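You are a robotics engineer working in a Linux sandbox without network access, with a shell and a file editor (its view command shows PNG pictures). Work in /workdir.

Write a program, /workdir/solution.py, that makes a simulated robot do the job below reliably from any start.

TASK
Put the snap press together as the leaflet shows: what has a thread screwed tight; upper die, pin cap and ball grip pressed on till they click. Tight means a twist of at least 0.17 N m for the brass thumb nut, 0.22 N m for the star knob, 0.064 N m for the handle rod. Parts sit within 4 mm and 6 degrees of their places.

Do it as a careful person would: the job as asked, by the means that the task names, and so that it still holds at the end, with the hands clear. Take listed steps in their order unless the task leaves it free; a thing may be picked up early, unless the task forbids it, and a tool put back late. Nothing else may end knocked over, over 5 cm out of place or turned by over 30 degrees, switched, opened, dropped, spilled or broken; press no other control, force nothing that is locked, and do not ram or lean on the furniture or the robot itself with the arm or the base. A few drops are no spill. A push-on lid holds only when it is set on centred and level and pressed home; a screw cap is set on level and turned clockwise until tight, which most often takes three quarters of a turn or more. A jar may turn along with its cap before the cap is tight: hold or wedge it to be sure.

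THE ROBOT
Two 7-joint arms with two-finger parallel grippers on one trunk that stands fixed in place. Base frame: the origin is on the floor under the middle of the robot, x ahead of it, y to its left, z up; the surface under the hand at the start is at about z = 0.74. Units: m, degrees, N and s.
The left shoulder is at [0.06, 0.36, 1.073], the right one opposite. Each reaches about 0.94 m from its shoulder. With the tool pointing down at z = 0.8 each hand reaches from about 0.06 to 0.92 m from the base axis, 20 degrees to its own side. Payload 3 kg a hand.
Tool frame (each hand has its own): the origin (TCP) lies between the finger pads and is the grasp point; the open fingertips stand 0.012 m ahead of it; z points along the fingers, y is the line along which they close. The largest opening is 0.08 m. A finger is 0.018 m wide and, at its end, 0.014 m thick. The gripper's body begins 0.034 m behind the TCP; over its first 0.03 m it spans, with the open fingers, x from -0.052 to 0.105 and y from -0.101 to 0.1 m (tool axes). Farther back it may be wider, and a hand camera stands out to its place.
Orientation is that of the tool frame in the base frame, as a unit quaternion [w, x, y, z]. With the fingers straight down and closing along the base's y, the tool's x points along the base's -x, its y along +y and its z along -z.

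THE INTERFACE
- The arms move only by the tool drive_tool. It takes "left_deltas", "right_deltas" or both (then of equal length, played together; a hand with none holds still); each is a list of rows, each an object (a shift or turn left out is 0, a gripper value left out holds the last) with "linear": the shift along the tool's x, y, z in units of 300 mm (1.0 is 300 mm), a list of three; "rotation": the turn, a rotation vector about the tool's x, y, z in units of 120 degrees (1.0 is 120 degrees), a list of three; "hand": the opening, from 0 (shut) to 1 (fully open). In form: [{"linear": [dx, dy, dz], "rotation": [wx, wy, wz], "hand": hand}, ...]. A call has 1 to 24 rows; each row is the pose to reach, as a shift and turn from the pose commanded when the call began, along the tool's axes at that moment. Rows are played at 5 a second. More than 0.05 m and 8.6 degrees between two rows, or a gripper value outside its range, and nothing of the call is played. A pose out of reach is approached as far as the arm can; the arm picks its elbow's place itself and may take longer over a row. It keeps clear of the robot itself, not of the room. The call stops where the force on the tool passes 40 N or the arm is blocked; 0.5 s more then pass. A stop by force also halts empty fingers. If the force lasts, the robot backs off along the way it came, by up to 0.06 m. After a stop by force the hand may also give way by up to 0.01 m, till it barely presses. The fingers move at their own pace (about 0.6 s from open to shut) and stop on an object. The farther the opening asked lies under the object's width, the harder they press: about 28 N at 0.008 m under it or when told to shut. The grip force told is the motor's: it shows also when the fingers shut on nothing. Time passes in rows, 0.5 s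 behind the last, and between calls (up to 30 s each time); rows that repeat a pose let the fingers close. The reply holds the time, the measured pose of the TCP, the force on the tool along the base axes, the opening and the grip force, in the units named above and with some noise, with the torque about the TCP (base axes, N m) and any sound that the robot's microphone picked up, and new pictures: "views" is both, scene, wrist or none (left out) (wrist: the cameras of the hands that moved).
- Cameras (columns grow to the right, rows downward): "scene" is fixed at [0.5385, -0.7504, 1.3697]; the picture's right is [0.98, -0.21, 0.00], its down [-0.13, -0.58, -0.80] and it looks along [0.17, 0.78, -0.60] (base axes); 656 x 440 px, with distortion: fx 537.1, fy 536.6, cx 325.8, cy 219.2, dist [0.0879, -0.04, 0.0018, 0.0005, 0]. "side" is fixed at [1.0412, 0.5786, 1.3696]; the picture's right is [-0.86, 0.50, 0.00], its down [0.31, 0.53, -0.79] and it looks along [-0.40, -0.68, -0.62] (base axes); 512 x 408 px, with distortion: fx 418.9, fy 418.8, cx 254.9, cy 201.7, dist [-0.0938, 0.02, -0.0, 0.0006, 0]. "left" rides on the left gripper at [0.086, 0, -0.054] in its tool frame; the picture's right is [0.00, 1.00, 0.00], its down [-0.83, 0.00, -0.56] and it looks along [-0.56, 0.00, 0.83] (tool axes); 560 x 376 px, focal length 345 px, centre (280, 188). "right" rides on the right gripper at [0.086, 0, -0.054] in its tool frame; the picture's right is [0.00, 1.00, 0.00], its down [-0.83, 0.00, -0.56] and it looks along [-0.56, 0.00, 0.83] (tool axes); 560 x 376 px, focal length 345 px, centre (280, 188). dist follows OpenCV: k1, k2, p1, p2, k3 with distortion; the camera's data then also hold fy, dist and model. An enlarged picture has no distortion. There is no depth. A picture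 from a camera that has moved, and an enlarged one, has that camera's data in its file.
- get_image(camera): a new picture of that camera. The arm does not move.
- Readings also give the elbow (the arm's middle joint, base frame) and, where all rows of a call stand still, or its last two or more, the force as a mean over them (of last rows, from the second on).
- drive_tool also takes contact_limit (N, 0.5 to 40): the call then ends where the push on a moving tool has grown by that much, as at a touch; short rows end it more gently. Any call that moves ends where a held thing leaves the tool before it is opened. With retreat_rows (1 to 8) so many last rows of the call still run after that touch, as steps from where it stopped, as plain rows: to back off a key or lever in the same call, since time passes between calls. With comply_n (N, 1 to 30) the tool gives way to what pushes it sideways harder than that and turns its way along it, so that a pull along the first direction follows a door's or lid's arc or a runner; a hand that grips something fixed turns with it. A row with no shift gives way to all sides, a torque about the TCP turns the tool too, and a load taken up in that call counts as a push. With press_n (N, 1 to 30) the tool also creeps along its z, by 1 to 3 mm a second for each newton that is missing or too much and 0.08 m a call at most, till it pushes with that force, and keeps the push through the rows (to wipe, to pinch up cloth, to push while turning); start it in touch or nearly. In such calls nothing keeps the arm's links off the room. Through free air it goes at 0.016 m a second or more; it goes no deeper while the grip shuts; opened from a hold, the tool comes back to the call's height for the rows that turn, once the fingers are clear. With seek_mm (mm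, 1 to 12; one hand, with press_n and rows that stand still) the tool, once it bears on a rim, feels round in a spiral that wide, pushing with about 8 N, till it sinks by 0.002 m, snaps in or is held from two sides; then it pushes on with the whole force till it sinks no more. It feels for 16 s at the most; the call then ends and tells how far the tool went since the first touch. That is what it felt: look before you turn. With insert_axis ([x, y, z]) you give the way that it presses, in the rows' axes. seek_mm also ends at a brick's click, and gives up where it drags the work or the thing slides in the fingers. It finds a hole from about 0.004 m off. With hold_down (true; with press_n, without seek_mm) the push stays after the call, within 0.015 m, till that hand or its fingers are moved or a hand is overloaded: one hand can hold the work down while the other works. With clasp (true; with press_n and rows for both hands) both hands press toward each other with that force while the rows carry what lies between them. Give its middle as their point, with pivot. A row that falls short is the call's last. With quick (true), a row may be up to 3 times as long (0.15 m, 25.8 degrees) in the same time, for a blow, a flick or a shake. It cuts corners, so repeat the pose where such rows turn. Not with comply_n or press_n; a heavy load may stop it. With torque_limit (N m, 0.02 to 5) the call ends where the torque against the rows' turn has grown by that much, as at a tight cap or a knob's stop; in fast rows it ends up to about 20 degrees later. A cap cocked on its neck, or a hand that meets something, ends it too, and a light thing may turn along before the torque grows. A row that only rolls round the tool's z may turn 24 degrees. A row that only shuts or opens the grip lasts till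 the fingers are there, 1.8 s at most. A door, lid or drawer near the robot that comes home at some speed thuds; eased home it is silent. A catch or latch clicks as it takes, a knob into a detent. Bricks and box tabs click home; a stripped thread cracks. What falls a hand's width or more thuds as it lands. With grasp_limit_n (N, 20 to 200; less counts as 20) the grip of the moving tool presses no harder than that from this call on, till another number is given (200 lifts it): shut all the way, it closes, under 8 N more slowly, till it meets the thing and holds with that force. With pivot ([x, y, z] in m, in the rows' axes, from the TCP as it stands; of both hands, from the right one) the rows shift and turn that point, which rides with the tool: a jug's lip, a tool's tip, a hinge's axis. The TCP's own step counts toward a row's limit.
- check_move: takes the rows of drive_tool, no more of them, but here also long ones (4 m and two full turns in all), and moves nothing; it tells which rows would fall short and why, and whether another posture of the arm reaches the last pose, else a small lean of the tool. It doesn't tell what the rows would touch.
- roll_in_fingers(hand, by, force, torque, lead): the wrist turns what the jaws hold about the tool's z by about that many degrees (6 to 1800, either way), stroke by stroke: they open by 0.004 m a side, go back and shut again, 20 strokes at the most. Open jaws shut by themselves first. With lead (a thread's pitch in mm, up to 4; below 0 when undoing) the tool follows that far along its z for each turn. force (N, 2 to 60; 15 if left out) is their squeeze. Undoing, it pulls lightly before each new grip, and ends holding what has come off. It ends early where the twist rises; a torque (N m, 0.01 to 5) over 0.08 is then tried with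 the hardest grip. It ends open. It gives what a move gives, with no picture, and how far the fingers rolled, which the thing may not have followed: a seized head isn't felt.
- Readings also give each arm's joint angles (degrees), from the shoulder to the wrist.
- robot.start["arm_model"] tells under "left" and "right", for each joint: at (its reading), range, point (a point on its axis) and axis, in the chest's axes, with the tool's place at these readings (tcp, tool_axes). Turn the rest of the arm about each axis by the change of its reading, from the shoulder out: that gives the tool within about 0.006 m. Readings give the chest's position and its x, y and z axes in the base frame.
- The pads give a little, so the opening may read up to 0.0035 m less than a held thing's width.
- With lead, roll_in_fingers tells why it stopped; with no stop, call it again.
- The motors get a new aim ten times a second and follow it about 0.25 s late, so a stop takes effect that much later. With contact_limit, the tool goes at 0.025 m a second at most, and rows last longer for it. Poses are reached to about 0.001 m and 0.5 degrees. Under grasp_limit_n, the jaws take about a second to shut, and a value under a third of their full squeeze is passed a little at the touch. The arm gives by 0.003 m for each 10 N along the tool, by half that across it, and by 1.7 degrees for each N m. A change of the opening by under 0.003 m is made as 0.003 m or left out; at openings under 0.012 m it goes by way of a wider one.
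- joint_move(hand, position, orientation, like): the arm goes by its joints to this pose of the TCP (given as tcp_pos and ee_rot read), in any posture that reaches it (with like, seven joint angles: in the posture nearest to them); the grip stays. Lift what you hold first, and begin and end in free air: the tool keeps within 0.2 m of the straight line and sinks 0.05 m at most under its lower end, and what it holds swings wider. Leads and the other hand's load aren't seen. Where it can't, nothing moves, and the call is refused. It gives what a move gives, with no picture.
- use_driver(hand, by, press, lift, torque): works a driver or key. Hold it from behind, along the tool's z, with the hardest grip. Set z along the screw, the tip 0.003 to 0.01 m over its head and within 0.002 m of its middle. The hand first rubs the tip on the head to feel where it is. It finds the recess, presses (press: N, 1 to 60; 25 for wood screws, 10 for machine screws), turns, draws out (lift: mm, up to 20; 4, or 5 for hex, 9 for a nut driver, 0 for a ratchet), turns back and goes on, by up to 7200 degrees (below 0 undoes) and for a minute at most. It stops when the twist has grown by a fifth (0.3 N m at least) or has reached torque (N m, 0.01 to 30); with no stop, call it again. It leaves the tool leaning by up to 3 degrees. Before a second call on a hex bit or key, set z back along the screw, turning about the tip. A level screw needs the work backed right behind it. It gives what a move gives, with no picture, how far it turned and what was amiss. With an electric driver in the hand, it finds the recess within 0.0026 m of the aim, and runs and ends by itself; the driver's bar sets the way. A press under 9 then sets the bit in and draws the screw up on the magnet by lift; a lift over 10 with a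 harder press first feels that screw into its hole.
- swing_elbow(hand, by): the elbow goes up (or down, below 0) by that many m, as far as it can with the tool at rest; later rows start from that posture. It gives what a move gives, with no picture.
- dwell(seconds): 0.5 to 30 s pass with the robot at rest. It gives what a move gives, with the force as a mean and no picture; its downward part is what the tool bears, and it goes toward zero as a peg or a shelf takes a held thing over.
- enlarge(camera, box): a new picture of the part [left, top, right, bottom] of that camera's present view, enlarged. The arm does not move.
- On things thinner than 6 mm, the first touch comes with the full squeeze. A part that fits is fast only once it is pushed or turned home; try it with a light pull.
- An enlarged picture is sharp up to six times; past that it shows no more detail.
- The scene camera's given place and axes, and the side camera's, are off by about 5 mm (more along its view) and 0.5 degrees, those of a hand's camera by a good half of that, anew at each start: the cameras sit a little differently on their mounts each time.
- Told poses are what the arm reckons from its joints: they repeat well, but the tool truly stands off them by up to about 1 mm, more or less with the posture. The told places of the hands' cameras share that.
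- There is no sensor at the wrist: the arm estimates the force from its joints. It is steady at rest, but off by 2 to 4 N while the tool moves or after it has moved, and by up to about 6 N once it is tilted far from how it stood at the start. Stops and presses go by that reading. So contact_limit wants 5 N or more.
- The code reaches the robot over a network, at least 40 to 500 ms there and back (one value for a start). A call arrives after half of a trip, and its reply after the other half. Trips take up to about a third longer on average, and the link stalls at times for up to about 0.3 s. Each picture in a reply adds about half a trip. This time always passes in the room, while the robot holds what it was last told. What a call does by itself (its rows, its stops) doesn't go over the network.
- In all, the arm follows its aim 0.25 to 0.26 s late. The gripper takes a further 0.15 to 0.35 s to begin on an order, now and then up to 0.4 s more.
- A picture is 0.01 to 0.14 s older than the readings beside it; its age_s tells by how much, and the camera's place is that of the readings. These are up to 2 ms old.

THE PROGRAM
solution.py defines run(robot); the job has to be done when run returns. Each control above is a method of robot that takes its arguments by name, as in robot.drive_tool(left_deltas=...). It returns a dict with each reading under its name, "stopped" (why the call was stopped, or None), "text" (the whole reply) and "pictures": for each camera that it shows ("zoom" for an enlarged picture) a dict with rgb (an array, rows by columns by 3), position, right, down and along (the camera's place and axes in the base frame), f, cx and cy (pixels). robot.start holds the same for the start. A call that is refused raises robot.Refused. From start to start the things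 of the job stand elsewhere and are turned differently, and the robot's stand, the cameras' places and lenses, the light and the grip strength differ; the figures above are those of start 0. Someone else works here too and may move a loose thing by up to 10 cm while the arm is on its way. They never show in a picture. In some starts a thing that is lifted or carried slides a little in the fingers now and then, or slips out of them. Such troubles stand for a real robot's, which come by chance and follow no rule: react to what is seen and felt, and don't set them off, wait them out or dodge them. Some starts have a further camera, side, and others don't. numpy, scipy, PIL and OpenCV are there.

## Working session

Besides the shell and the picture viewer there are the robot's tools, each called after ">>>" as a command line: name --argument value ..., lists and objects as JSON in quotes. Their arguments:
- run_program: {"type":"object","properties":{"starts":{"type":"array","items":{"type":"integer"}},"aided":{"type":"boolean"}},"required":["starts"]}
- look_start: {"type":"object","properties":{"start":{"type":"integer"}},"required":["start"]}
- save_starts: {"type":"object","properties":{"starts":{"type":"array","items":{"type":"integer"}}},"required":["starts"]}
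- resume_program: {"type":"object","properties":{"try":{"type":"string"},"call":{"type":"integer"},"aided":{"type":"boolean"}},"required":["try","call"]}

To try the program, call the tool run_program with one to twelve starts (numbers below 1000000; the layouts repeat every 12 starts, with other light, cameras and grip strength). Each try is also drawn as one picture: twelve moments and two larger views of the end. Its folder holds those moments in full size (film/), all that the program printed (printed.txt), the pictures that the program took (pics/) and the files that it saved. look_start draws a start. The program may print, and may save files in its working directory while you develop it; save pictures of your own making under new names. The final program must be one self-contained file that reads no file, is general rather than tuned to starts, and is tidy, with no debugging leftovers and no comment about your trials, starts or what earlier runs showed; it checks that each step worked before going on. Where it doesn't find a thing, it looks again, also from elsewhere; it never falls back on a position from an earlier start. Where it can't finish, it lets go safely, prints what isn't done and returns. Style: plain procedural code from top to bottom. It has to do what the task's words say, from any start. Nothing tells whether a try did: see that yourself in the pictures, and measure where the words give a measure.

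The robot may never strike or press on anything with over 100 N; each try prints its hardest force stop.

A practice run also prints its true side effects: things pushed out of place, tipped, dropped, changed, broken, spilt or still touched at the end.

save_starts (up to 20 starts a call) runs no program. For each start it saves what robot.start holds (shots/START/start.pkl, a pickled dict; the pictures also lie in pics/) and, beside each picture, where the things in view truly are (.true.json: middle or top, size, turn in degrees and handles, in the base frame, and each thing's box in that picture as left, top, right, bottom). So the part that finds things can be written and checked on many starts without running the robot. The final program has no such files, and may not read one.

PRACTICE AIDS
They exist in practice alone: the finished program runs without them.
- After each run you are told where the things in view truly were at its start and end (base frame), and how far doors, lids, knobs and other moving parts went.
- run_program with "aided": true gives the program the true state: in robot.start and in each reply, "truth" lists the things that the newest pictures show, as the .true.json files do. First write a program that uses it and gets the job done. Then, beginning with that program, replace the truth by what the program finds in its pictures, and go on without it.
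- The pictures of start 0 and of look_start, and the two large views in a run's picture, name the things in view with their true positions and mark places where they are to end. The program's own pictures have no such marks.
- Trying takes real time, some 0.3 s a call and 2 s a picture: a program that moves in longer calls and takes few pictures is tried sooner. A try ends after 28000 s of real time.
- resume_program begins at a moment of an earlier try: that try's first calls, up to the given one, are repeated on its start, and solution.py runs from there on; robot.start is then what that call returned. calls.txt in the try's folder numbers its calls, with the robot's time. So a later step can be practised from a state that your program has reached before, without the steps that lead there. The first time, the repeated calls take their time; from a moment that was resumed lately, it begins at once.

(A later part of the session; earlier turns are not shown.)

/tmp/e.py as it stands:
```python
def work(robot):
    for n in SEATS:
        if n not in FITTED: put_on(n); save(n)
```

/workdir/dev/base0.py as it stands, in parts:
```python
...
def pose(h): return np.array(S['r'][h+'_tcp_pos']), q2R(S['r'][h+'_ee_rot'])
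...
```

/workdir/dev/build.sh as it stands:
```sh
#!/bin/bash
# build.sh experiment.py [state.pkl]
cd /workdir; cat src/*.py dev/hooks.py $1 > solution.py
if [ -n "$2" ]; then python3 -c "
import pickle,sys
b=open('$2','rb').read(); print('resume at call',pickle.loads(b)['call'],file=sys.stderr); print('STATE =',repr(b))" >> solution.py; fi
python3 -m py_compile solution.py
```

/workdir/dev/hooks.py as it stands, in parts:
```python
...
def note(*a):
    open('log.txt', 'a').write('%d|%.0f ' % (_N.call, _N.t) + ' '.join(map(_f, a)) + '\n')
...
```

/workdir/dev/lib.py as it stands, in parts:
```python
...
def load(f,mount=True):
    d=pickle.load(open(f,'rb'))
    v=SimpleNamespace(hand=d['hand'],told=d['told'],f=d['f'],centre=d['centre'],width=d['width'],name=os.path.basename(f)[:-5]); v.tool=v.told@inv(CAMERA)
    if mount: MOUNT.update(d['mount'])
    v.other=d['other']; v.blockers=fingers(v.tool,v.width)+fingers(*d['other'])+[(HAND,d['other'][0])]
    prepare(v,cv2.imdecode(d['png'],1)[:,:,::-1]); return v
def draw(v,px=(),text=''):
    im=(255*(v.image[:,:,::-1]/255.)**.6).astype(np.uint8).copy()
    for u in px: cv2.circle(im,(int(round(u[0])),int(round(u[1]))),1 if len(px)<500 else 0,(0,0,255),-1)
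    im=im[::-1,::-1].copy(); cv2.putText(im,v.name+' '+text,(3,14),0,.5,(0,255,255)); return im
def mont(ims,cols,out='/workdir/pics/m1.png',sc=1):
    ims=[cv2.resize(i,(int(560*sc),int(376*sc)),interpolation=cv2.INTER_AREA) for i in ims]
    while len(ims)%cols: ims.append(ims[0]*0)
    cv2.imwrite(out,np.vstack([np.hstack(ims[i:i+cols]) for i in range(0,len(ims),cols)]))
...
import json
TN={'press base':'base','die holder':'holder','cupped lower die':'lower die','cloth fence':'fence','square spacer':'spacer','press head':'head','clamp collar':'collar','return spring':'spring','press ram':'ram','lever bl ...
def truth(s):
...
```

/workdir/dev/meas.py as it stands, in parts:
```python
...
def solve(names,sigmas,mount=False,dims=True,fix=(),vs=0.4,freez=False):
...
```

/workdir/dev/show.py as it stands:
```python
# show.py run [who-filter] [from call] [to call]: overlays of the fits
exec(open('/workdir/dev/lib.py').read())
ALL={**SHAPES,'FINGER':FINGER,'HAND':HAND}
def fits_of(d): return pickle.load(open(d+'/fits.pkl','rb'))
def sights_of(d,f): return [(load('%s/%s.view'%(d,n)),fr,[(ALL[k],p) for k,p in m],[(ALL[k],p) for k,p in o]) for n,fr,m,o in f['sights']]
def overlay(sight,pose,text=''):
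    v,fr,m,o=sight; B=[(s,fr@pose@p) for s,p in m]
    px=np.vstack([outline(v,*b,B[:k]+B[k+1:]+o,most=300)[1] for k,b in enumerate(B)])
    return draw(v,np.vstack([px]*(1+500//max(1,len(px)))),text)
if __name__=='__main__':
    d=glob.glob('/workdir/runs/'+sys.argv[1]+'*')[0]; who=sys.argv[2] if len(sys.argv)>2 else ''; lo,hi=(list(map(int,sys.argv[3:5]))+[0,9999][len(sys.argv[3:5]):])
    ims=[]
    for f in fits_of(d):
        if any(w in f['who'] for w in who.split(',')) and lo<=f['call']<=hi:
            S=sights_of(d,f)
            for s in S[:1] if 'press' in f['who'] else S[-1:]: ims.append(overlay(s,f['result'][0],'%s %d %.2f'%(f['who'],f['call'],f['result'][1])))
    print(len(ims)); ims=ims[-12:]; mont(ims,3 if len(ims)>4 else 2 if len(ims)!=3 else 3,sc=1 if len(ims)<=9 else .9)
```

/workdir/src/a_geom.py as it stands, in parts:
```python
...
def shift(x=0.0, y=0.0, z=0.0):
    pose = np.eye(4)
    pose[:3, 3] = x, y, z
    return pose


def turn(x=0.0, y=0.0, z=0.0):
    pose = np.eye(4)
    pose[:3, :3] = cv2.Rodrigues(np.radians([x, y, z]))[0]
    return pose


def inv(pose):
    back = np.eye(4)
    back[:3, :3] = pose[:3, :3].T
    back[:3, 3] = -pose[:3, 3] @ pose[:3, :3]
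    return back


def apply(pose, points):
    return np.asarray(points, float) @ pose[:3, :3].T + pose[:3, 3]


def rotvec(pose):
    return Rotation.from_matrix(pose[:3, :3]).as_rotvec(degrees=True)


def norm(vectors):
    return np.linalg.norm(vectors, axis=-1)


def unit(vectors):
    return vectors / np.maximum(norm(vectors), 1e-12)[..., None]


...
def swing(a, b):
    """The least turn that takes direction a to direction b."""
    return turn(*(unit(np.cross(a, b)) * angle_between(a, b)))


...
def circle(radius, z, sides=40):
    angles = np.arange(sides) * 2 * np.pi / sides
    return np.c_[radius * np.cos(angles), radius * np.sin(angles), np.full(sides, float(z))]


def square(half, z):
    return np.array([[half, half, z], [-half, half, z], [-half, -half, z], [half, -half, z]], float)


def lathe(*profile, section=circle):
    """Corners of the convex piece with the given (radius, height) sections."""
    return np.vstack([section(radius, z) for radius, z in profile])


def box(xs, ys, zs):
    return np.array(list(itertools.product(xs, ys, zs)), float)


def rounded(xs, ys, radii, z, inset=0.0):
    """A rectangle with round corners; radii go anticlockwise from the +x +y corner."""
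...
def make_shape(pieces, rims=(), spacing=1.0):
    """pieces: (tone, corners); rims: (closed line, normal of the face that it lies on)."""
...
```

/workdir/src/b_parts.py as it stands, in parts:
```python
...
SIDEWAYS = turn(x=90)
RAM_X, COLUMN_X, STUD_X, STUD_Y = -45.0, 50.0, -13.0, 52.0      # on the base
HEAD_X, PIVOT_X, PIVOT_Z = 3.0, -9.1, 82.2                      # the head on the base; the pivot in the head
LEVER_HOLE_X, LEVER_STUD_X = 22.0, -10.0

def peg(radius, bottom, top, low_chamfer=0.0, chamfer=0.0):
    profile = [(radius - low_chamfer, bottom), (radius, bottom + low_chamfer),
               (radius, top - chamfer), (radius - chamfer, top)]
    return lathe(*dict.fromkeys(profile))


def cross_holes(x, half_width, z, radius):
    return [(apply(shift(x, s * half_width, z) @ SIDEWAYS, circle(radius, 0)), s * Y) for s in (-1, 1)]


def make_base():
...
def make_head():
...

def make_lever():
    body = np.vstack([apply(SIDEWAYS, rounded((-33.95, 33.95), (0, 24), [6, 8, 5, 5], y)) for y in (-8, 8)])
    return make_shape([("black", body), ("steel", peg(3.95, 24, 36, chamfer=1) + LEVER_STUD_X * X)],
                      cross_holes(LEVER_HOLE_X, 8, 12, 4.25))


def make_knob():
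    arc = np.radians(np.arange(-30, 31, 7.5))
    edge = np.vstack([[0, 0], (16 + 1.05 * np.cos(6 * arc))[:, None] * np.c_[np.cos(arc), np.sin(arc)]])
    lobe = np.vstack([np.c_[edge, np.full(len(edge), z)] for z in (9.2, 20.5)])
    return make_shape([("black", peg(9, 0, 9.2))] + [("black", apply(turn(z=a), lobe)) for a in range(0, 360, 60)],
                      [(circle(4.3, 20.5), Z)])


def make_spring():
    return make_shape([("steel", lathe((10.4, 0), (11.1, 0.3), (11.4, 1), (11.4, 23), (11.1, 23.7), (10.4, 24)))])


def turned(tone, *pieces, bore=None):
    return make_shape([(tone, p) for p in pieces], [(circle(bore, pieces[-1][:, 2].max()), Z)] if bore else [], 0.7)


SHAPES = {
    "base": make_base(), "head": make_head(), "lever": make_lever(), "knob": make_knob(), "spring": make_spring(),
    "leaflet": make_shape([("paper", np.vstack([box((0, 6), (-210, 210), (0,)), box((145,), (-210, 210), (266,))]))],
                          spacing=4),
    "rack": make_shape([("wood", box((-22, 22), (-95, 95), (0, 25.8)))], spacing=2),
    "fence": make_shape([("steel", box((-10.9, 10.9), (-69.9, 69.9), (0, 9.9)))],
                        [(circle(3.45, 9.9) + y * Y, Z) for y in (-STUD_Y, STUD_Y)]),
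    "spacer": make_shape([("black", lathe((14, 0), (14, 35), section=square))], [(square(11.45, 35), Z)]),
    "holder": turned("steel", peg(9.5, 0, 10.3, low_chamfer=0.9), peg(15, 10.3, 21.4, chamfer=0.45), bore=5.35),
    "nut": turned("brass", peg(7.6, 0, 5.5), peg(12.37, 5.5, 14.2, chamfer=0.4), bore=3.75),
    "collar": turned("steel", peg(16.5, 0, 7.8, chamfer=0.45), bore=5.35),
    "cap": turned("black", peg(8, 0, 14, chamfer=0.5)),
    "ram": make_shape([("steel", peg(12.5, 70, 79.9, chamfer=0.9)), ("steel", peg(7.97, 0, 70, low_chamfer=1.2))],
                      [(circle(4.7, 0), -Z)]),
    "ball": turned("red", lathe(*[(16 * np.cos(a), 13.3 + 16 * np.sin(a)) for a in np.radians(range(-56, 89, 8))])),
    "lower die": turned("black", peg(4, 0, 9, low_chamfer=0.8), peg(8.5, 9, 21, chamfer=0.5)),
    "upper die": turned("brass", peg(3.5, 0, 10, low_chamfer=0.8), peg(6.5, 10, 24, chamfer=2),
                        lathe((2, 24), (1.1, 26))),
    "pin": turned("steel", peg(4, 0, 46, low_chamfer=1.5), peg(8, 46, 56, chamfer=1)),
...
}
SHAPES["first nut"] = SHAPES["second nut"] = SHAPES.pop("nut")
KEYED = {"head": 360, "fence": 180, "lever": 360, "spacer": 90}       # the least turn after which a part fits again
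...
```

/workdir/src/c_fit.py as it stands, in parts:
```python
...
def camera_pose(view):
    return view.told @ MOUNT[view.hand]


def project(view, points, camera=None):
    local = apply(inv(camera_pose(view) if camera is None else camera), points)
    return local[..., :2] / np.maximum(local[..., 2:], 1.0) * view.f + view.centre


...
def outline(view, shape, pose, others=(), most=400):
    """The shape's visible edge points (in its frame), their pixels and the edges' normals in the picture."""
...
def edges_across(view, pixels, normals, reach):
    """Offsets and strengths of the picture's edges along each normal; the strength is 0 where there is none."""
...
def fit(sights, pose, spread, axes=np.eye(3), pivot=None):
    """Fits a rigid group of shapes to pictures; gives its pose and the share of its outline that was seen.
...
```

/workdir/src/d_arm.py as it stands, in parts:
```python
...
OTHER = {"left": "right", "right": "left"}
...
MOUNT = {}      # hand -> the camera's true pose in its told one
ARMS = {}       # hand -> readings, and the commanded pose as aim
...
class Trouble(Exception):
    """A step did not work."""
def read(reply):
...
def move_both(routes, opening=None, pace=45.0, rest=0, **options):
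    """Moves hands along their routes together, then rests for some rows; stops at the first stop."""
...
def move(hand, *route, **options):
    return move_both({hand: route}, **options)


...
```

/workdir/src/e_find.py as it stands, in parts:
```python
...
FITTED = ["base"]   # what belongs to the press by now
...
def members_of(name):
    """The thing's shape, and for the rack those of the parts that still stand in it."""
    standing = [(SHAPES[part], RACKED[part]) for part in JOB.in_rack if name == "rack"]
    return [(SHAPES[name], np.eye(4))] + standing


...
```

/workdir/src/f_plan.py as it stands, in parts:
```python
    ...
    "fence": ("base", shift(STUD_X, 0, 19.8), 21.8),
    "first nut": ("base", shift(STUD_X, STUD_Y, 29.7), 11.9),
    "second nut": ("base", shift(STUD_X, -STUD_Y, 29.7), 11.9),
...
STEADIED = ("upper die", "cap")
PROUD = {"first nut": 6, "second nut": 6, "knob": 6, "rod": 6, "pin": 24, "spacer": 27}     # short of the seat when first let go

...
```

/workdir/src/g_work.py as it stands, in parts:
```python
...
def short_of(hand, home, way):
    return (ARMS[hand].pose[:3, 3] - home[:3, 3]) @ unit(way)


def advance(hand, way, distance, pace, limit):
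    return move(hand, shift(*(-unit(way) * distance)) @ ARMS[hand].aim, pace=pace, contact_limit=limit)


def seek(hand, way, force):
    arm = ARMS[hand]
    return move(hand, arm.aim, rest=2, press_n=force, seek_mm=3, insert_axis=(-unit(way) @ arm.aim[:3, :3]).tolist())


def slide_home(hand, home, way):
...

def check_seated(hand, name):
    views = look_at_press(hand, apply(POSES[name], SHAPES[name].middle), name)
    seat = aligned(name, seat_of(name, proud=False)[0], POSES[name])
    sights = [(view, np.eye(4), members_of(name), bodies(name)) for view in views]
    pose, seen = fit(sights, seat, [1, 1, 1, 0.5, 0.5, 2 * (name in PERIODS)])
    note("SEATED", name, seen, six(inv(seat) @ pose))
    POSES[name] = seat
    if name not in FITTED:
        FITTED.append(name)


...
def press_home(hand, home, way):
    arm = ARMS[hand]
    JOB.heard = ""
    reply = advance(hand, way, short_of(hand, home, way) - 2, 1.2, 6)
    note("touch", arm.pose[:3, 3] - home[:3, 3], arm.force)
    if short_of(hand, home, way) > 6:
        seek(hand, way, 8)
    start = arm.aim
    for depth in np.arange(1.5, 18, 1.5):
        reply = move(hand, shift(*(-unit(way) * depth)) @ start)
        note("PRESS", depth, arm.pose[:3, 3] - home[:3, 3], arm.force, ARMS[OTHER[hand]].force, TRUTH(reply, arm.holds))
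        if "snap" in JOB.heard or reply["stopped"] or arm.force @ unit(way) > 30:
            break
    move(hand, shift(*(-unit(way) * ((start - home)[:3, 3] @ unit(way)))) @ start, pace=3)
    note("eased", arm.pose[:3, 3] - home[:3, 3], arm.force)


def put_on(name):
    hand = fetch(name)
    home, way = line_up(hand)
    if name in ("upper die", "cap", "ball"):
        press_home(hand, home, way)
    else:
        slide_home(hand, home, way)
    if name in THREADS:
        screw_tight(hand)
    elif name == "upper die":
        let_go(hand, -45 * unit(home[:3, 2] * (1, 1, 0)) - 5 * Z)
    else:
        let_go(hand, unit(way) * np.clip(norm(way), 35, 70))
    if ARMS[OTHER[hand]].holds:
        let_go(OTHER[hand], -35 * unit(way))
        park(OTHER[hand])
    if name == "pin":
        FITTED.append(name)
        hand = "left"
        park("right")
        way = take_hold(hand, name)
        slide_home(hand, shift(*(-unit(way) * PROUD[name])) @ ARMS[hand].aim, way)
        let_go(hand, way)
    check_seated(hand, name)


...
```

View /workdir/pics/m1.png

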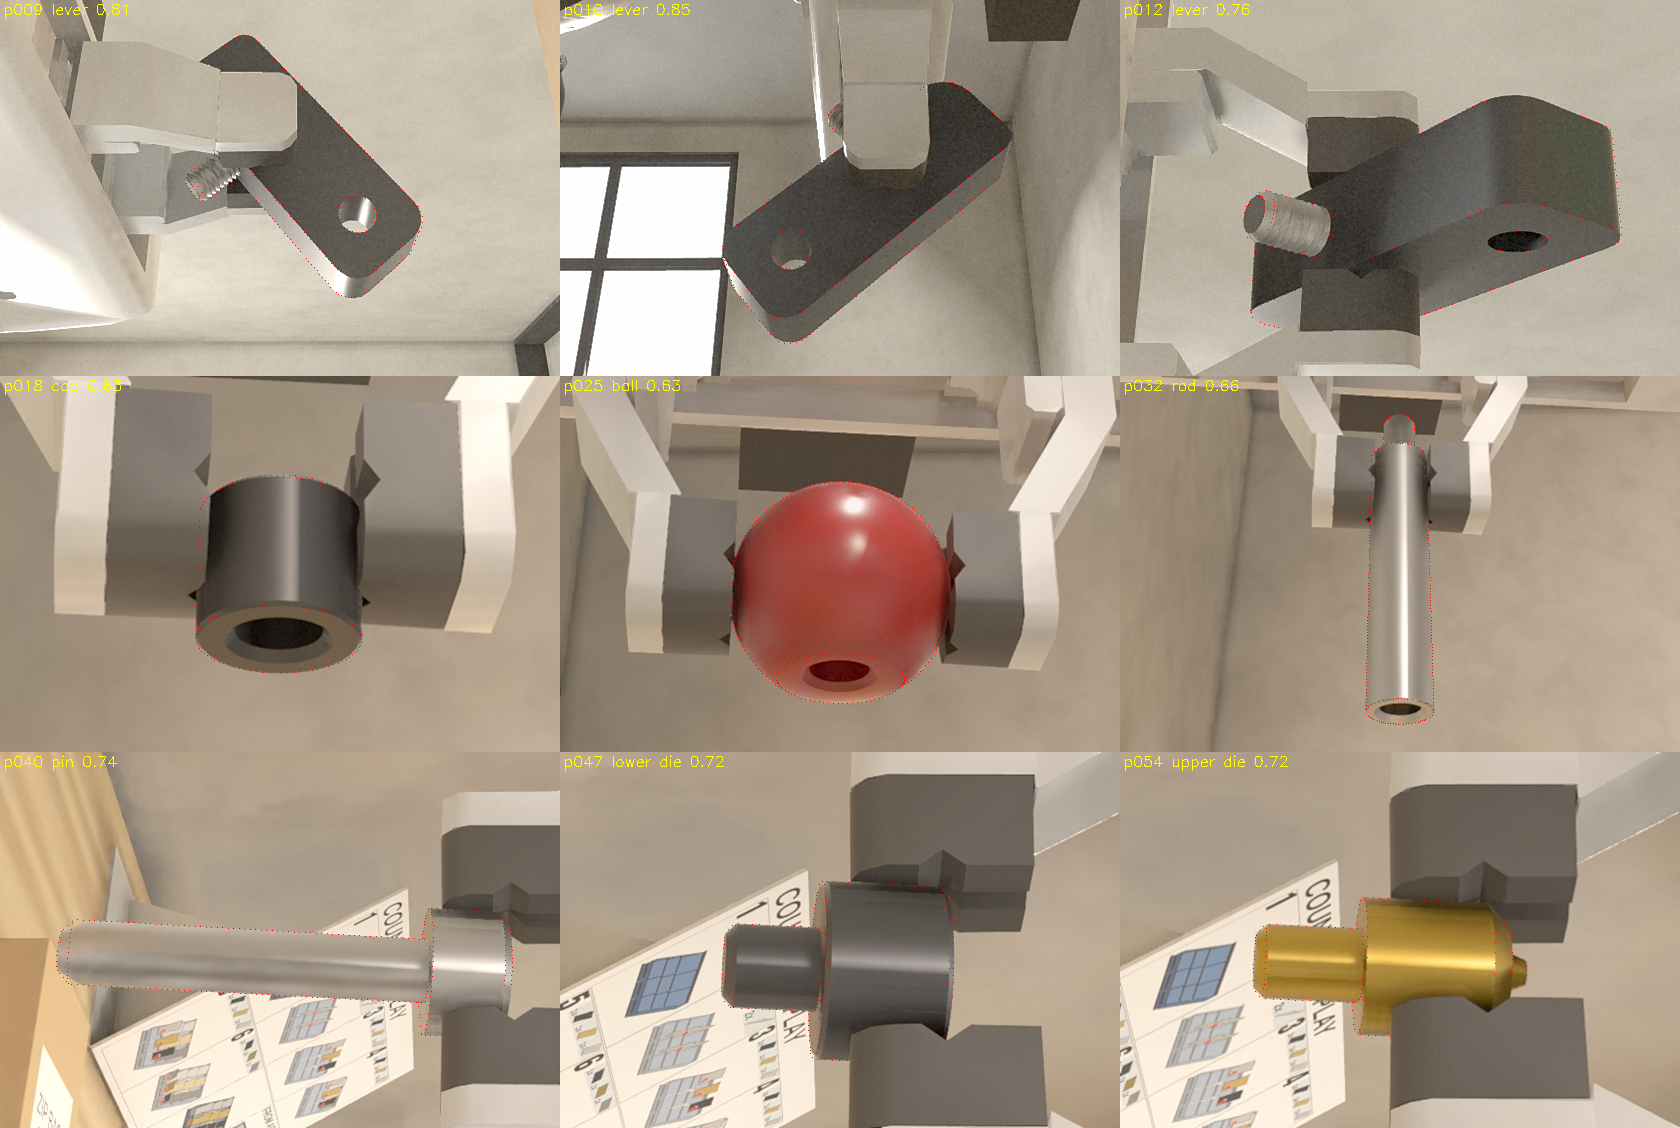

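View /workdir/pics/m2.png

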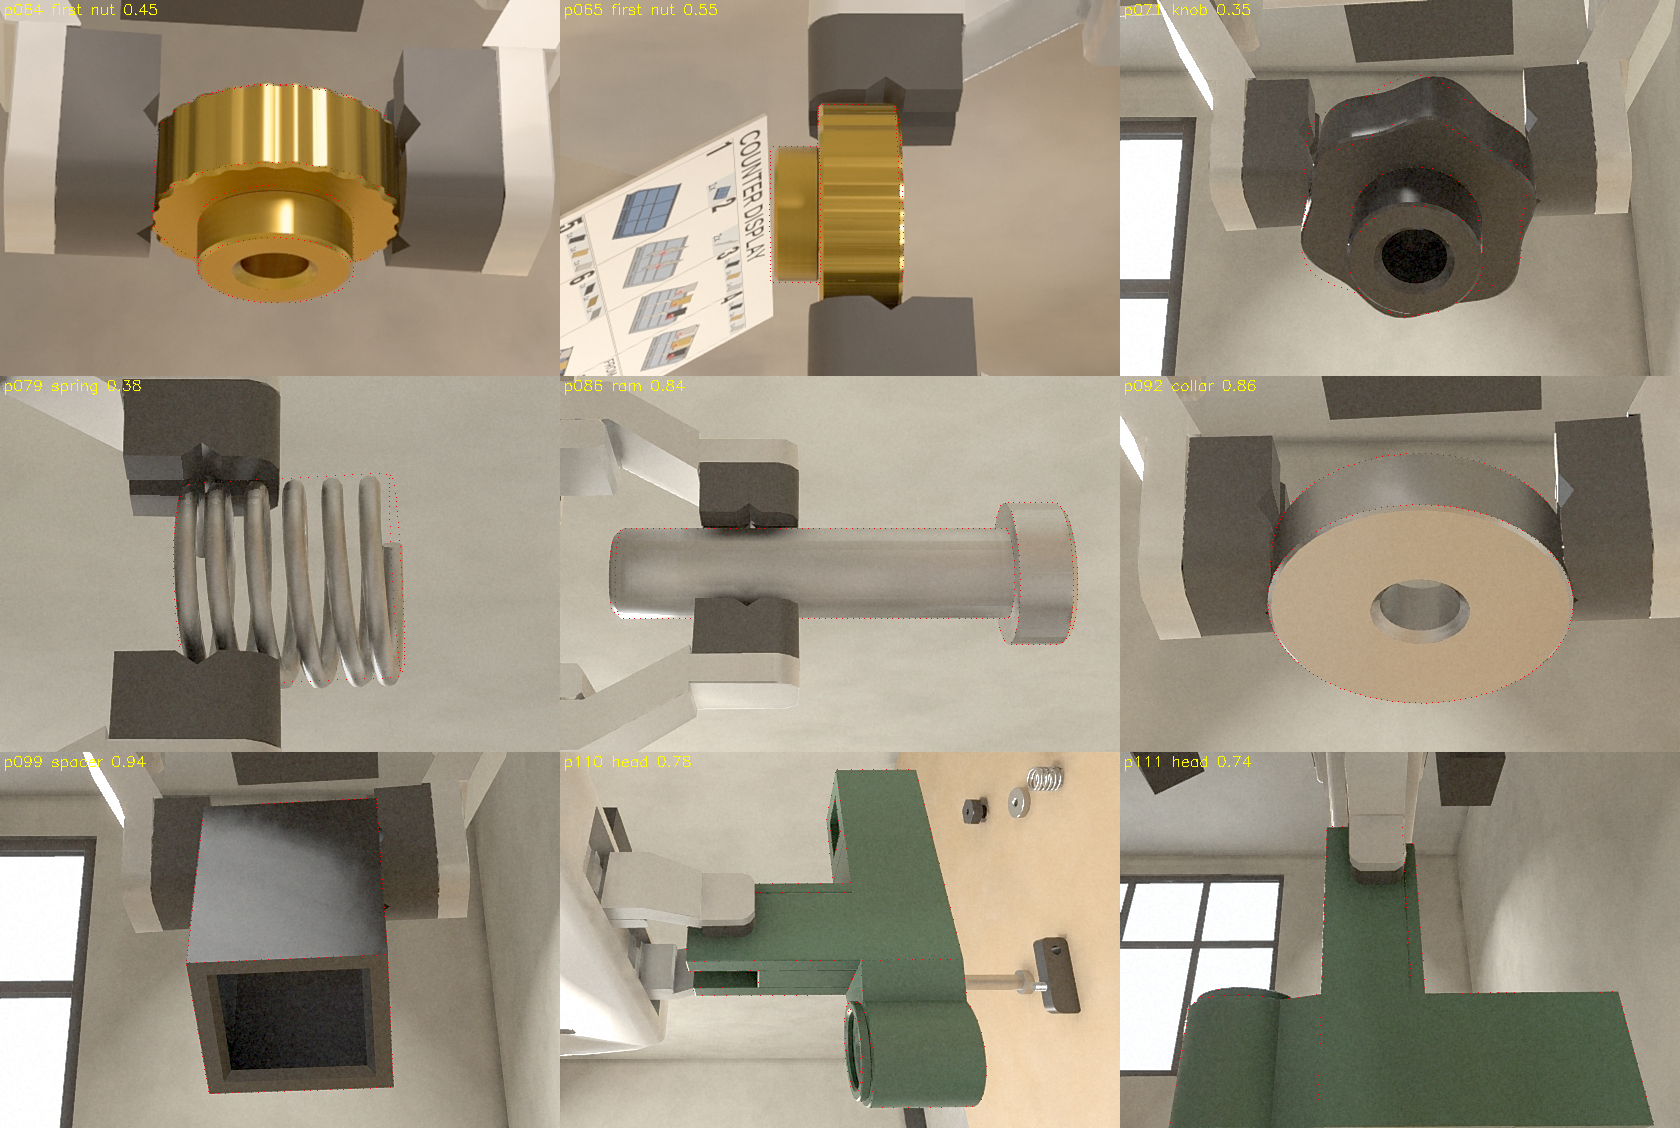

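```bash
cd /workdir; cat > dev/dims.py <<'EOF'
__name__='x'
exec(open('/workdir/dev/show.py').read())
from scipy.spatial import cKDTree
def two(d):
    P=[peg(d.r0,0,d.z0,d.c0,getattr(d,'e0',0))]; top=d.z0
    if hasattr(d,'r1'): P.append(peg(d.r1,d.z0,d.z1,getattr(d,'c1',0),d.e1)); top=d.z1
    if hasattr(d,'r2'): P.append(lathe((d.r2,d.z1),(d.r3,d.z2)))
    R=[(circle(d.rt,top),Z)] if hasattr(d,'rt') else []
    if hasattr(d,'rb'): R.append((circle(d.rb,0),-Z))
    return make_shape([('s',p) for p in P],R,.7)
def lever(d):
    body=np.vstack([apply(SIDEWAYS,rounded((-d.l,d.l),(0,d.h),[d.r0,d.r1,d.r2,d.r3],s*d.w)) for s in(-1,1)])
    return make_shape([('k',body),('s',peg(d.sr,d.h,d.sz,0,d.c)+[d.sx,0,0])],cross_holes(d.px,d.w,d.pz,d.pr))
def knob(d):
    a=np.radians(np.arange(-30,31,7.5)); r=d.r1+d.am*np.cos(6*a)
    lobe=np.vstack([np.c_[np.r_[0,r*np.cos(a)],np.r_[0,r*np.sin(a)],np.full(10,z)] for z in (d.z0,d.z1)])
    return make_shape([('k',peg(d.r0,0,d.z0))]+[('k',apply(turn(0,0,k*60),lobe)) for k in range(6)],[(circle(d.rt,d.z1),Z),(circle(d.rb,0),-Z)])
def ball(d):
    a0=np.arcsin(-d.z/d.r)
    return make_shape([('r',lathe(*[(d.r*np.cos(a),d.z+d.r*np.sin(a)) for a in np.linspace(a0,1.53,19)]))],[(circle(d.rb,0),-Z)],.7)
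PM={'lever':(lever,dict(l=34,h=24,w=8,r0=6,r1=8,r2=3,r3=6,sr=3.9,sz=36,c=1,sx=-10,px=22,pz=12,pr=4.25)),
 'cap':(two,dict(r0=8,z0=14,c0=.4,e0=.6,rb=5.2)),
 'ball':(ball,dict(r=16,z=13.3,rb=5.2)),
 'rod':(two,dict(r0=7,z0=65,c0=.4,e0=.5,r1=4,z1=77,e1=1,rb=5)),
 'pin':(two,dict(r0=4,z0=46,c0=1.5,r1=8,z1=56,e1=1)),
 'lower die':(two,dict(r0=4,z0=9,c0=.9,r1=8.5,z1=21,e1=.5,rt=6.5)),
 'upper die':(two,dict(r0=3.5,z0=10,c0=.9,r1=6.5,z1=24,e1=2,r2=2,r3=1.1,z2=26)),
 'holder':(two,dict(r0=9.5,z0=10.2,c0=.9,r1=15,z1=21.2,e1=.45,rt=5.35)),
 'first nut':(two,dict(r0=7.5,z0=5,c0=.4,r1=12.3,z1=14,e1=.4,rt=3.9,rb=4)),
 'collar':(two,dict(r0=16.5,z0=8,c0=.45,e0=.45,rt=5.35,rb=5.35)),
 'ram':(two,dict(r0=8,z0=70,c0=1.2,r1=12.5,z1=80,e1=.9,rb=4.7)),
 'knob':(knob,dict(r0=9,z0=9,r1=16,am=1.05,z1=20.5,rt=4.3,rb=5.5)),
}
def views(n):
    out=[]
    for d in sorted(glob.glob('/workdir/runs/027*')):
        for f in fits_of(d):
            if f['sights'][0][2][0][0]==n and f['result'][1]>.2*(1+(n!='knob')): out.append((d,f['sights'][0][0],f['sights'][0][1]@f['pose']))
        out+=[(d,p,T@g) for m,p,T,g in pickle.load(open(d+'/session.pkl','rb')) if m==n]
    V=[]
    for d,p,T in out:
        v=load(d+'/%s.view'%p); v.told=camera_pose(v); MOUNT.update(left=np.eye(4),right=np.eye(4))
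        T2,seen=fit([(v,np.eye(4),members_of(n),[])],T,[1.5,1.5,1.5,.4,.4,.5 if n!='knob' else 20],T[:3,:3])
        if seen>.35: V.append([v,T,T2])
    return V
for n in sys.argv[1:]:
    mk,D=PM[n]; D0=dict(D); V=views(n); K=list(D)
    for sg in .4,.25,.15,.1,.1:
        sh=mk(SimpleNamespace(**D)); feat=lambda s:np.c_[s.points,3*(s.side_a+s.side_b)]; mv=[]
        for k in K:
            s2=mk(SimpleNamespace(**{**D,k:D[k]+.004})); i=cKDTree(feat(s2)).query(feat(sh))[1]; dd=s2.points[i]-sh.points; dd-=sh.tangent*(dd*sh.tangent).sum(1)[:,None]; dd[norm(dd)>.012]=0; mv.append(dd/.004)
        tree=cKDTree(sh.points); N=len(K)+6*len(V); data=[]; pw=np.ones(N)*4; p0=np.zeros(N); p0[:len(K)]=[D0[k]-D[k] for k in K]
        ch=lambda T,x:T@shift(*sh.middle)@shift(*x[:3])@turn(*x[3:])@shift(*-sh.middle)
        for j,(v,T0,T) in enumerate(V):
            pts,px,nr=outline(v,sh,T,most=500); mm=norm(apply(T,pts.mean(0))-v.told[:3,3])/v.f; idx=tree.query(pts)[1]
            J=np.zeros((len(pts),N)); o=len(K)+6*j
            for i in range(len(K)): J[:,i]=((project(v,apply(T,pts+.01*mv[i][idx]))-px)*nr).sum(1)/.01
            for i in range(6): J[:,o+i]=((project(v,apply(ch(T,np.eye(6)[i]*.01),pts))-px)*nr).sum(1)/.01
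            e=shift(*-sh.middle)@inv(T)@T0@shift(*sh.middle); pw[o:o+6]=[2,2,2,6,6,.01]; p0[o:o+6]=np.r_[e[:3,3],rotvec(swing(Z,e[:3,2]))[:2],0]
            data.append((J,*edges_across(v,px,nr,int(3*sg/mm+2)),max(sg/mm,.7)))
        dx=np.zeros(N)
        for it in range(10):
            H=np.diag(pw); g=pw*p0; q=[]
            for J,off,st,s in data:
                w=st*np.exp(-.5*((off-(J@dx)[:,None])/s)**2); tot=w.sum(1); W=tot/(tot+.1); q.append(W.mean()); W=W/s**2/3
                H=H+J.T@(J*W[:,None]); g=g+J.T@(W*(w*off).sum(1)/(tot+1e-9))
            dx=np.linalg.solve(H,g)
        for i,k in enumerate(K): D[k]=D[k]+dx[i] if D0[k]<0 else max(.1,D[k]+dx[i])
        for j,x in enumerate(V): x[2]=ch(x[2],dx[len(K)+6*j:][:6])
    print(n,len(V),' '.join('%s=%.2f'%kv for kv in D.items()),'q=%.2f'%np.mean(q),flush=True)
    mont([draw(v,outline(v,sh,T,most=700)[1]) for v,_,T in V[-7:-4]+V[:3]],3,out='/workdir/pics/d_%s.png'%n.replace(' ','_'))
EOF
export OMP_NUM_THREADS=1; (python3 dev/dims.py lever cap ball rod pin 'lower die' > /tmp/o1 2>&1 &  python3 dev/dims.py 'upper die' holder 'first nut' collar ram knob >/tmp/o2 2>&1; wait); cat /tmp/o1 /tmp/o2; python3 -c "
import json,glob
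S={}
for f in glob.glob('/workdir/shots/*/pics/*.true.json'):
    for t in json.load(open(f))['things']: S.setdefault(t['name'],set()).add(tuple(t['size']))
for k,v in S.items(): print(k,list(v)[:2])"
```

```text
lever 23 l=33.82 h=23.87 w=7.95 r0=5.96 r1=8.15 r2=3.71 r3=5.98 sr=3.93 sz=35.66 c=0.92 sx=-9.82 px=21.91 pz=11.89 pr=4.30 q=0.78
cap 28 r0=7.69 z0=13.88 c0=0.10 e0=0.10 rb=5.25 q=0.78
ball 14 r=15.84 z=12.90 rb=5.17 q=0.77
rod 18 r0=6.95 z0=64.25 c0=0.29 e0=0.10 r1=3.93 z1=76.66 e1=1.01 rb=5.22 q=0.73
pin 27 r0=3.97 z0=45.69 c0=1.77 r1=7.96 z1=55.67 e1=1.00 q=0.70
lower die 28 r0=3.94 z0=8.92 c0=0.98 r1=8.02 z1=20.86 e1=0.10 rt=7.99 q=0.73
upper die 26 r0=3.47 z0=9.95 c0=0.96 r1=6.45 z1=23.91 e1=1.99 r2=1.97 r3=1.18 z2=25.91 q=0.73
holder 22 r0=9.37 z0=10.90 c0=0.10 r1=14.79 z1=20.76 e1=0.10 rt=5.43 q=0.73
first nut 22 r0=7.29 z0=4.98 c0=0.10 r1=12.13 z1=13.68 e1=0.10 rt=3.22 rb=4.19 q=0.67
collar 12 r0=16.40 z0=7.78 c0=0.40 e0=0.10 rt=5.44 rb=5.34 q=0.75
ram 17 r0=7.96 z0=69.75 c0=1.33 r1=12.43 z1=79.74 e1=1.01 rb=4.65 q=0.75
knob 22 r0=8.84 z0=8.96 r1=15.80 am=1.06 z1=20.62 rt=4.03 rb=5.41 q=0.76
press base [(0.166, 0.166, 0.156)]
die holder [(0.03, 0.03, 0.021)]
cupped lower die [(0.017, 0.017, 0.021)]
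cloth fence [(0.14, 0.022, 0.01)]
square spacer [(0.028, 0.028, 0.035)]
press head [(0.036, 0.131, 0.095)]
clamp collar [(0.033, 0.033, 0.008)]
return spring [(0.024, 0.024, 0.025)]
press ram [(0.025, 0.025, 0.08)]
lever block [(0.016, 0.067, 0.036)]
pivot pin [(0.016, 0.016, 0.056)]
brass thumb nut [(0.025, 0.025, 0.014)]
star knob [(0.034, 0.034, 0.021)]
brass upper die [(0.013, 0.013, 0.026)]
pin cap [(0.016, 0.016, 0.014)]
```

```bash
cd /workdir; cat > /tmp/t.py <<'EOF'
__name__='x'
exec(open('/workdir/dev/show.py').read())
ims=[]
for s in 110,111,112,113:
    d='/workdir/runs/027_start%d'%s
    F=[f for f in fits_of(d) if f['sights'][0][2][0][0]=='spring'][:2]
    for f in F: ims.append(overlay(sights_of(d,f)[0],f['result'][0]))
mont(ims[::2]+ims[1::2],4,sc=.8)
EOF
python3 /tmp/t.py
```

```text
(no output)
```

View /workdir/pics/m1.png

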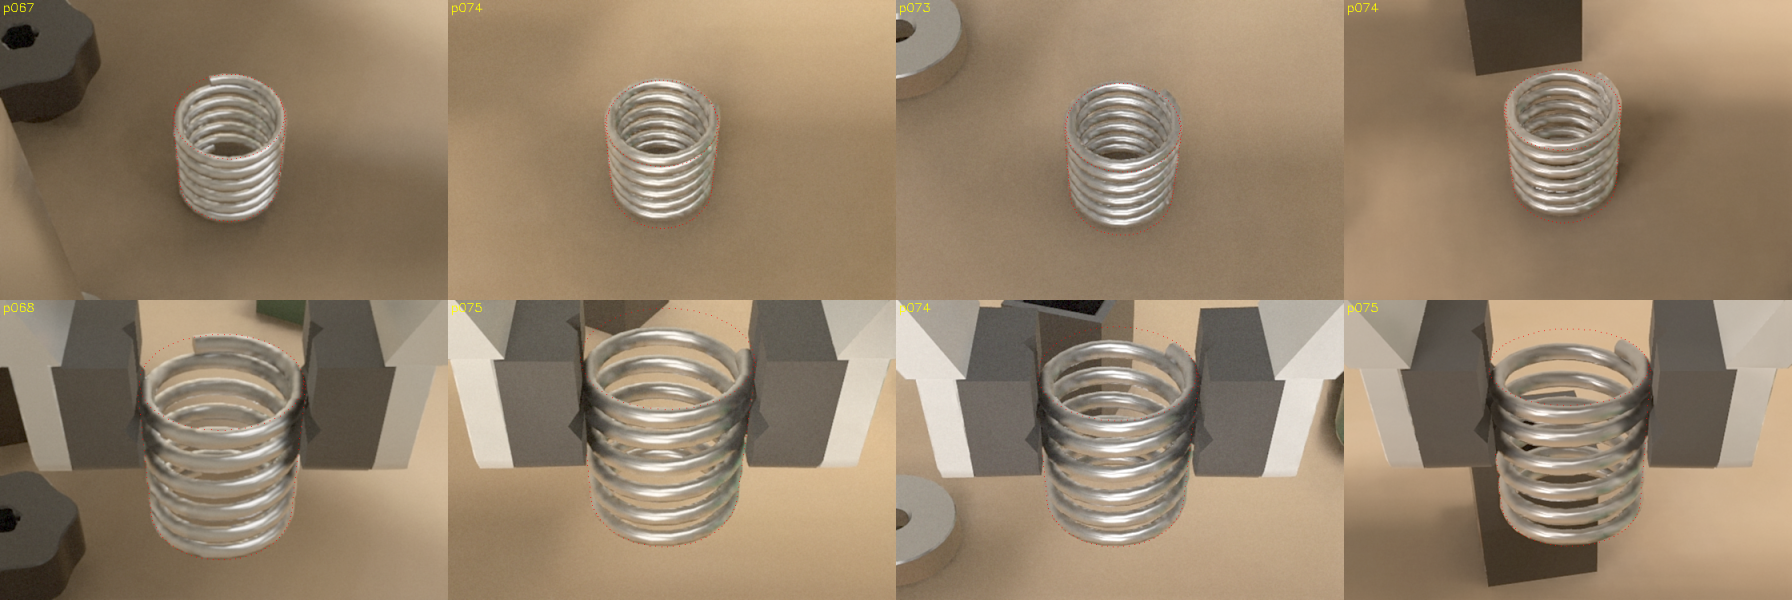

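```bash
cd /workdir; python3 - <<'EOF'
p='src/b_parts.py'; s=open(p).read()
a=s.index('def make_lever'); b=s.index('SHAPES["first nut"]')
s=s[:a]+'''def make_lever():
    body = np.vstack([apply(SIDEWAYS, rounded((-33.9, 33.9), (0, 23.9), [6, 8.1, 3.8, 6], y)) for y in (-7.95, 7.95)])
    return make_shape([("black", body), ("steel", peg(3.95, 23.9, 35.7, chamfer=0.95) + LEVER_STUD_X * X)],
                      cross_holes(LEVER_HOLE_X, 7.95, 11.95, 4.3))


def make_knob():
    arc = np.radians(np.arange(-30, 31, 7.5))
    edge = np.vstack([[0, 0], (15.85 + 1.05 * np.cos(6 * arc))[:, None] * np.c_[np.cos(arc), np.sin(arc)]])
    lobe = np.vstack([np.c_[edge, np.full(len(edge), z)] for z in (9.1, 20.8)])
    return turned("black", peg(8.9, 0, 9.1), *(apply(turn(z=a), lobe) for a in range(0, 360, 60)), below=5.4, above=4.05)


def turned(tone, *pieces, below=0.0, above=0.0):
    """A lathe-turned part, with the radii of the bores in its ends."""
    ends = (below, 0, -Z), (above, pieces[-1][:, 2].max(), Z)
    return make_shape([(tone, p) for p in pieces], [(circle(r, z), normal) for r, z, normal in ends if r], 0.7)


SHAPES = {
    "base": make_base(), "head": make_head(), "lever": make_lever(), "knob": make_knob(),
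    "leaflet": make_shape([("paper", np.vstack([box((0, 6), (-210, 210), (0,)), box((145,), (-210, 210), (266,))]))],
                          spacing=4),
    "rack": make_shape([("wood", box((-22, 22), (-95, 95), (0, 25.8)))], spacing=2),
    "fence": make_shape([("steel", box((-10.9, 10.9), (-69.9, 69.9), (0, 9.9)))],
                        [(circle(3.45, 9.9) + y * Y, Z) for y in (-STUD_Y, STUD_Y)]),
    "spacer": make_shape([("black", lathe((14, 0), (14, 35), section=square))],
                         [(square(11.45, 35), Z), (square(11.45, 0), -Z)]),
    "spring": turned("steel", lathe((10.5, 1), (11.2, 1.3), (11.5, 2), (11.5, 22), (11.2, 22.7), (10.5, 23))),
    "holder": turned("steel", peg(9.4, 0, 11), peg(14.85, 11, 20.9), below=4.3, above=5.45),
    "nut": turned("brass", peg(7.35, 0, 5.1), peg(12.15, 5.1, 13.85), below=4.2, above=3.25),
    "collar": turned("steel", peg(16.4, 0, 7.85), below=5.4, above=5.4),
    "cap": turned("black", peg(7.8, 0, 13.95), below=5.25),
    "ram": turned("steel", peg(12.45, 69.9, 79.9, chamfer=1), peg(7.97, 0, 69.9, low_chamfer=1.3), below=4.65),
    "ball": turned("red", lathe(*[(15.87 * np.cos(a), 13 + 15.87 * np.sin(a)) for a in np.radians(range(-55, 90, 8))]),
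                   below=5.2),
    "lower die": turned("black", peg(3.95, 0, 9, low_chamfer=1), peg(8.15, 9, 20.95)),
    "upper die": turned("brass", peg(3.48, 0, 10, low_chamfer=1), peg(6.47, 10, 24, chamfer=2),
                        lathe((2, 24), (1.2, 26))),
    "pin": turned("steel", peg(3.98, 0, 45.85, low_chamfer=1.8), peg(7.97, 45.85, 55.85, chamfer=1)),
    "rod": turned("steel", peg(6.96, 0, 64.4), peg(3.95, 64.4, 76.8, chamfer=1), below=5.2),
}
'''+s[b:]
s=s.replace("22.0, -10.0","21.95, -9.9")
open(p,'w').write(s)
p='src/f_plan.py'; s=open(p).read()
s=s.replace('"pin": 24, ','')
open(p,'w').write(s)
p='src/g_work.py'; s=open(p).read()
a=s.index('def seek'); b=s.index('def check_seated')
s=s[:a]+'''def slide_home(hand, home, way, end=-3.0, slack=2.5):
    """Slides the held part in against the way; where it catches, it is tried a little to each side."""
    arm, start = ARMS[hand], ARMS[hand].aim
    sideways = unit(np.cross(home[:3, 1], way))
    for a, b in (0, 0), (1, 0), (-1, 0), (0, 1), (0, -1):
        if a or b:
            move(hand, shift(*(1.3 * a * sideways + b * home[:3, 1])) @ start, pace=5, rest=1)
        for stop_at, pace in (short_of(hand, home, way) - 5, 1.2), (max(3, end), 3.5), (end, 1.0):
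            if short_of(hand, home, way) > stop_at + 0.5:
                reply = advance(hand, way, short_of(hand, home, way) - stop_at, pace, 7)
                note("slide", arm.pose[:3, 3] - home[:3, 3], arm.force)
                if reply["stopped"]:
                    break
        if short_of(hand, home, way) < slack:
            return
    raise Trouble(f"the {arm.holds} does not go in")


'''+s[b:]
s=s.replace('''    reply = advance(hand, way, short_of(hand, home, way) - 2, 1.2, 6)
    note("touch", arm.pose[:3, 3] - home[:3, 3], arm.force)
    if short_of(hand, home, way) > 6:
        seek(hand, way, 8)
    start = arm.aim
    for depth in np.arange(1.5, 18, 1.5):
        reply = move(hand, shift(*(-unit(way) * depth)) @ start)
''','''    slide_home(hand, home, way, end=1, slack=6)
    shares = {hand: -0.5, OTHER[hand]: 0.5} if ARMS[OTHER[hand]].holds else {hand: -0.7}
    starts = {pusher: ARMS[pusher].aim for pusher in shares}
    for depth in np.arange(1.5, 22, 1.5):
        reply = move_both({pusher: [shift(*(unit(way) * depth * shares[pusher])) @ starts[pusher]] for pusher in shares})
''').replace('''    move(hand, shift(*(-unit(way) * ((start - home)[:3, 3] @ unit(way)))) @ start, pace=3)
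''','''    move_both({pusher: [starts[pusher]] for pusher in shares}, pace=3)
''')
a=s.index('    if name == "pin":\n        FITTED'); b=s.index('    check_seated(hand, name)\n')
s=s[:a]+s[b:]
open(p,'w').write(s)
EOF
dev/build.sh /tmp/e.py runs/026_start97/state_upper_die.pkl
```

```text
resume at call 489
```

>>> resume_program --try "026_start97" --call 489 --aided true

```text
start 97: the program ran to its end; ended at 1238 s after 115 calls; force stops 0; side effects: sp handle is still touched; picture: runs/028_start97/film.png
truly, at the start (base frame, m): press base middle [0.726, -0.009, 0.818], turned -75.0 degrees; die holder middle [0.74, -0.143, 0.75], turned -101.0 degrees; cupped lower die middle [0.844, -0.205, 0.767], turned -91.0 degrees; cloth fence middle [0.598, -0.25, 0.745], turned -102.0 degrees; square spacer middle [0.858, 0.087, 0.757], turned -91.0 degrees; press head middle [0.64, 0.134, 0.787], turned -88.0 degrees; clamp collar middle [0.915, 0.252, 0.744], turned -119.0 degrees; return spring middle [0.793, 0.192, 0.752], turned -62.0 degrees; press ram middle [0.743, 0.285, 0.78], turned -94.0 degrees; lever block middle [0.628, 0.216, 0.758], turned -66.0 degrees; pivot pin middle [0.843, -0.295, 0.772], turned -91.0 degrees; brass thumb nut middle [0.591, -0.042, 0.747], turned -54.0 degrees; brass thumb nut middle [0.582, -0.12, 0.747], turned -84.0 degrees; star knob middle [0.82, 0.3, 0.75], turned -63.0 degrees; brass upper die middle [0.844, -0.25, 0.769], turned -91.0 degrees; pin cap middle [0.68, -0.152, 0.747], turned -69.0 degrees
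truly, at the end (base frame, m): press base middle [0.725, -0.008, 0.818], turned -75.0 degrees; die holder middle [0.682, -0.019, 0.771], turned -92.0 degrees; cupped lower die middle [0.682, -0.019, 0.783], turned -51.0 degrees; cloth fence middle [0.713, -0.011, 0.765], turned -76.0 degrees; square spacer middle [0.774, 0.005, 0.822], turned -165.0 degrees; press head middle [0.728, -0.007, 0.887], turned -75.0 degrees; clamp collar middle [0.774, 0.005, 0.879], turned 136.0 degrees; return spring middle [0.682, -0.02, 0.887], turned -32.0 degrees; press ram middle [0.683, -0.02, 0.869], turned 75.0 degrees; lever block middle [0.698, -0.015, 0.927], turned -75.0 degrees; pivot pin middle [0.719, -0.009, 0.921], turned -165.0 degrees; brass thumb nut middle [0.7, 0.039, 0.777], turned 37.0 degrees; brass thumb nut middle [0.726, -0.061, 0.777], turned -55.0 degrees; star knob middle [0.774, 0.005, 0.893], turned -102.0 degrees; brass upper die middle [0.683, -0.02, 0.826], turned -46.0 degrees; pin cap middle [0.726, -0.034, 0.921], turned -165.0 degrees
e(f"the {arm.holds} does not go in")
<run_path>.Trouble: the rod does not go in
```

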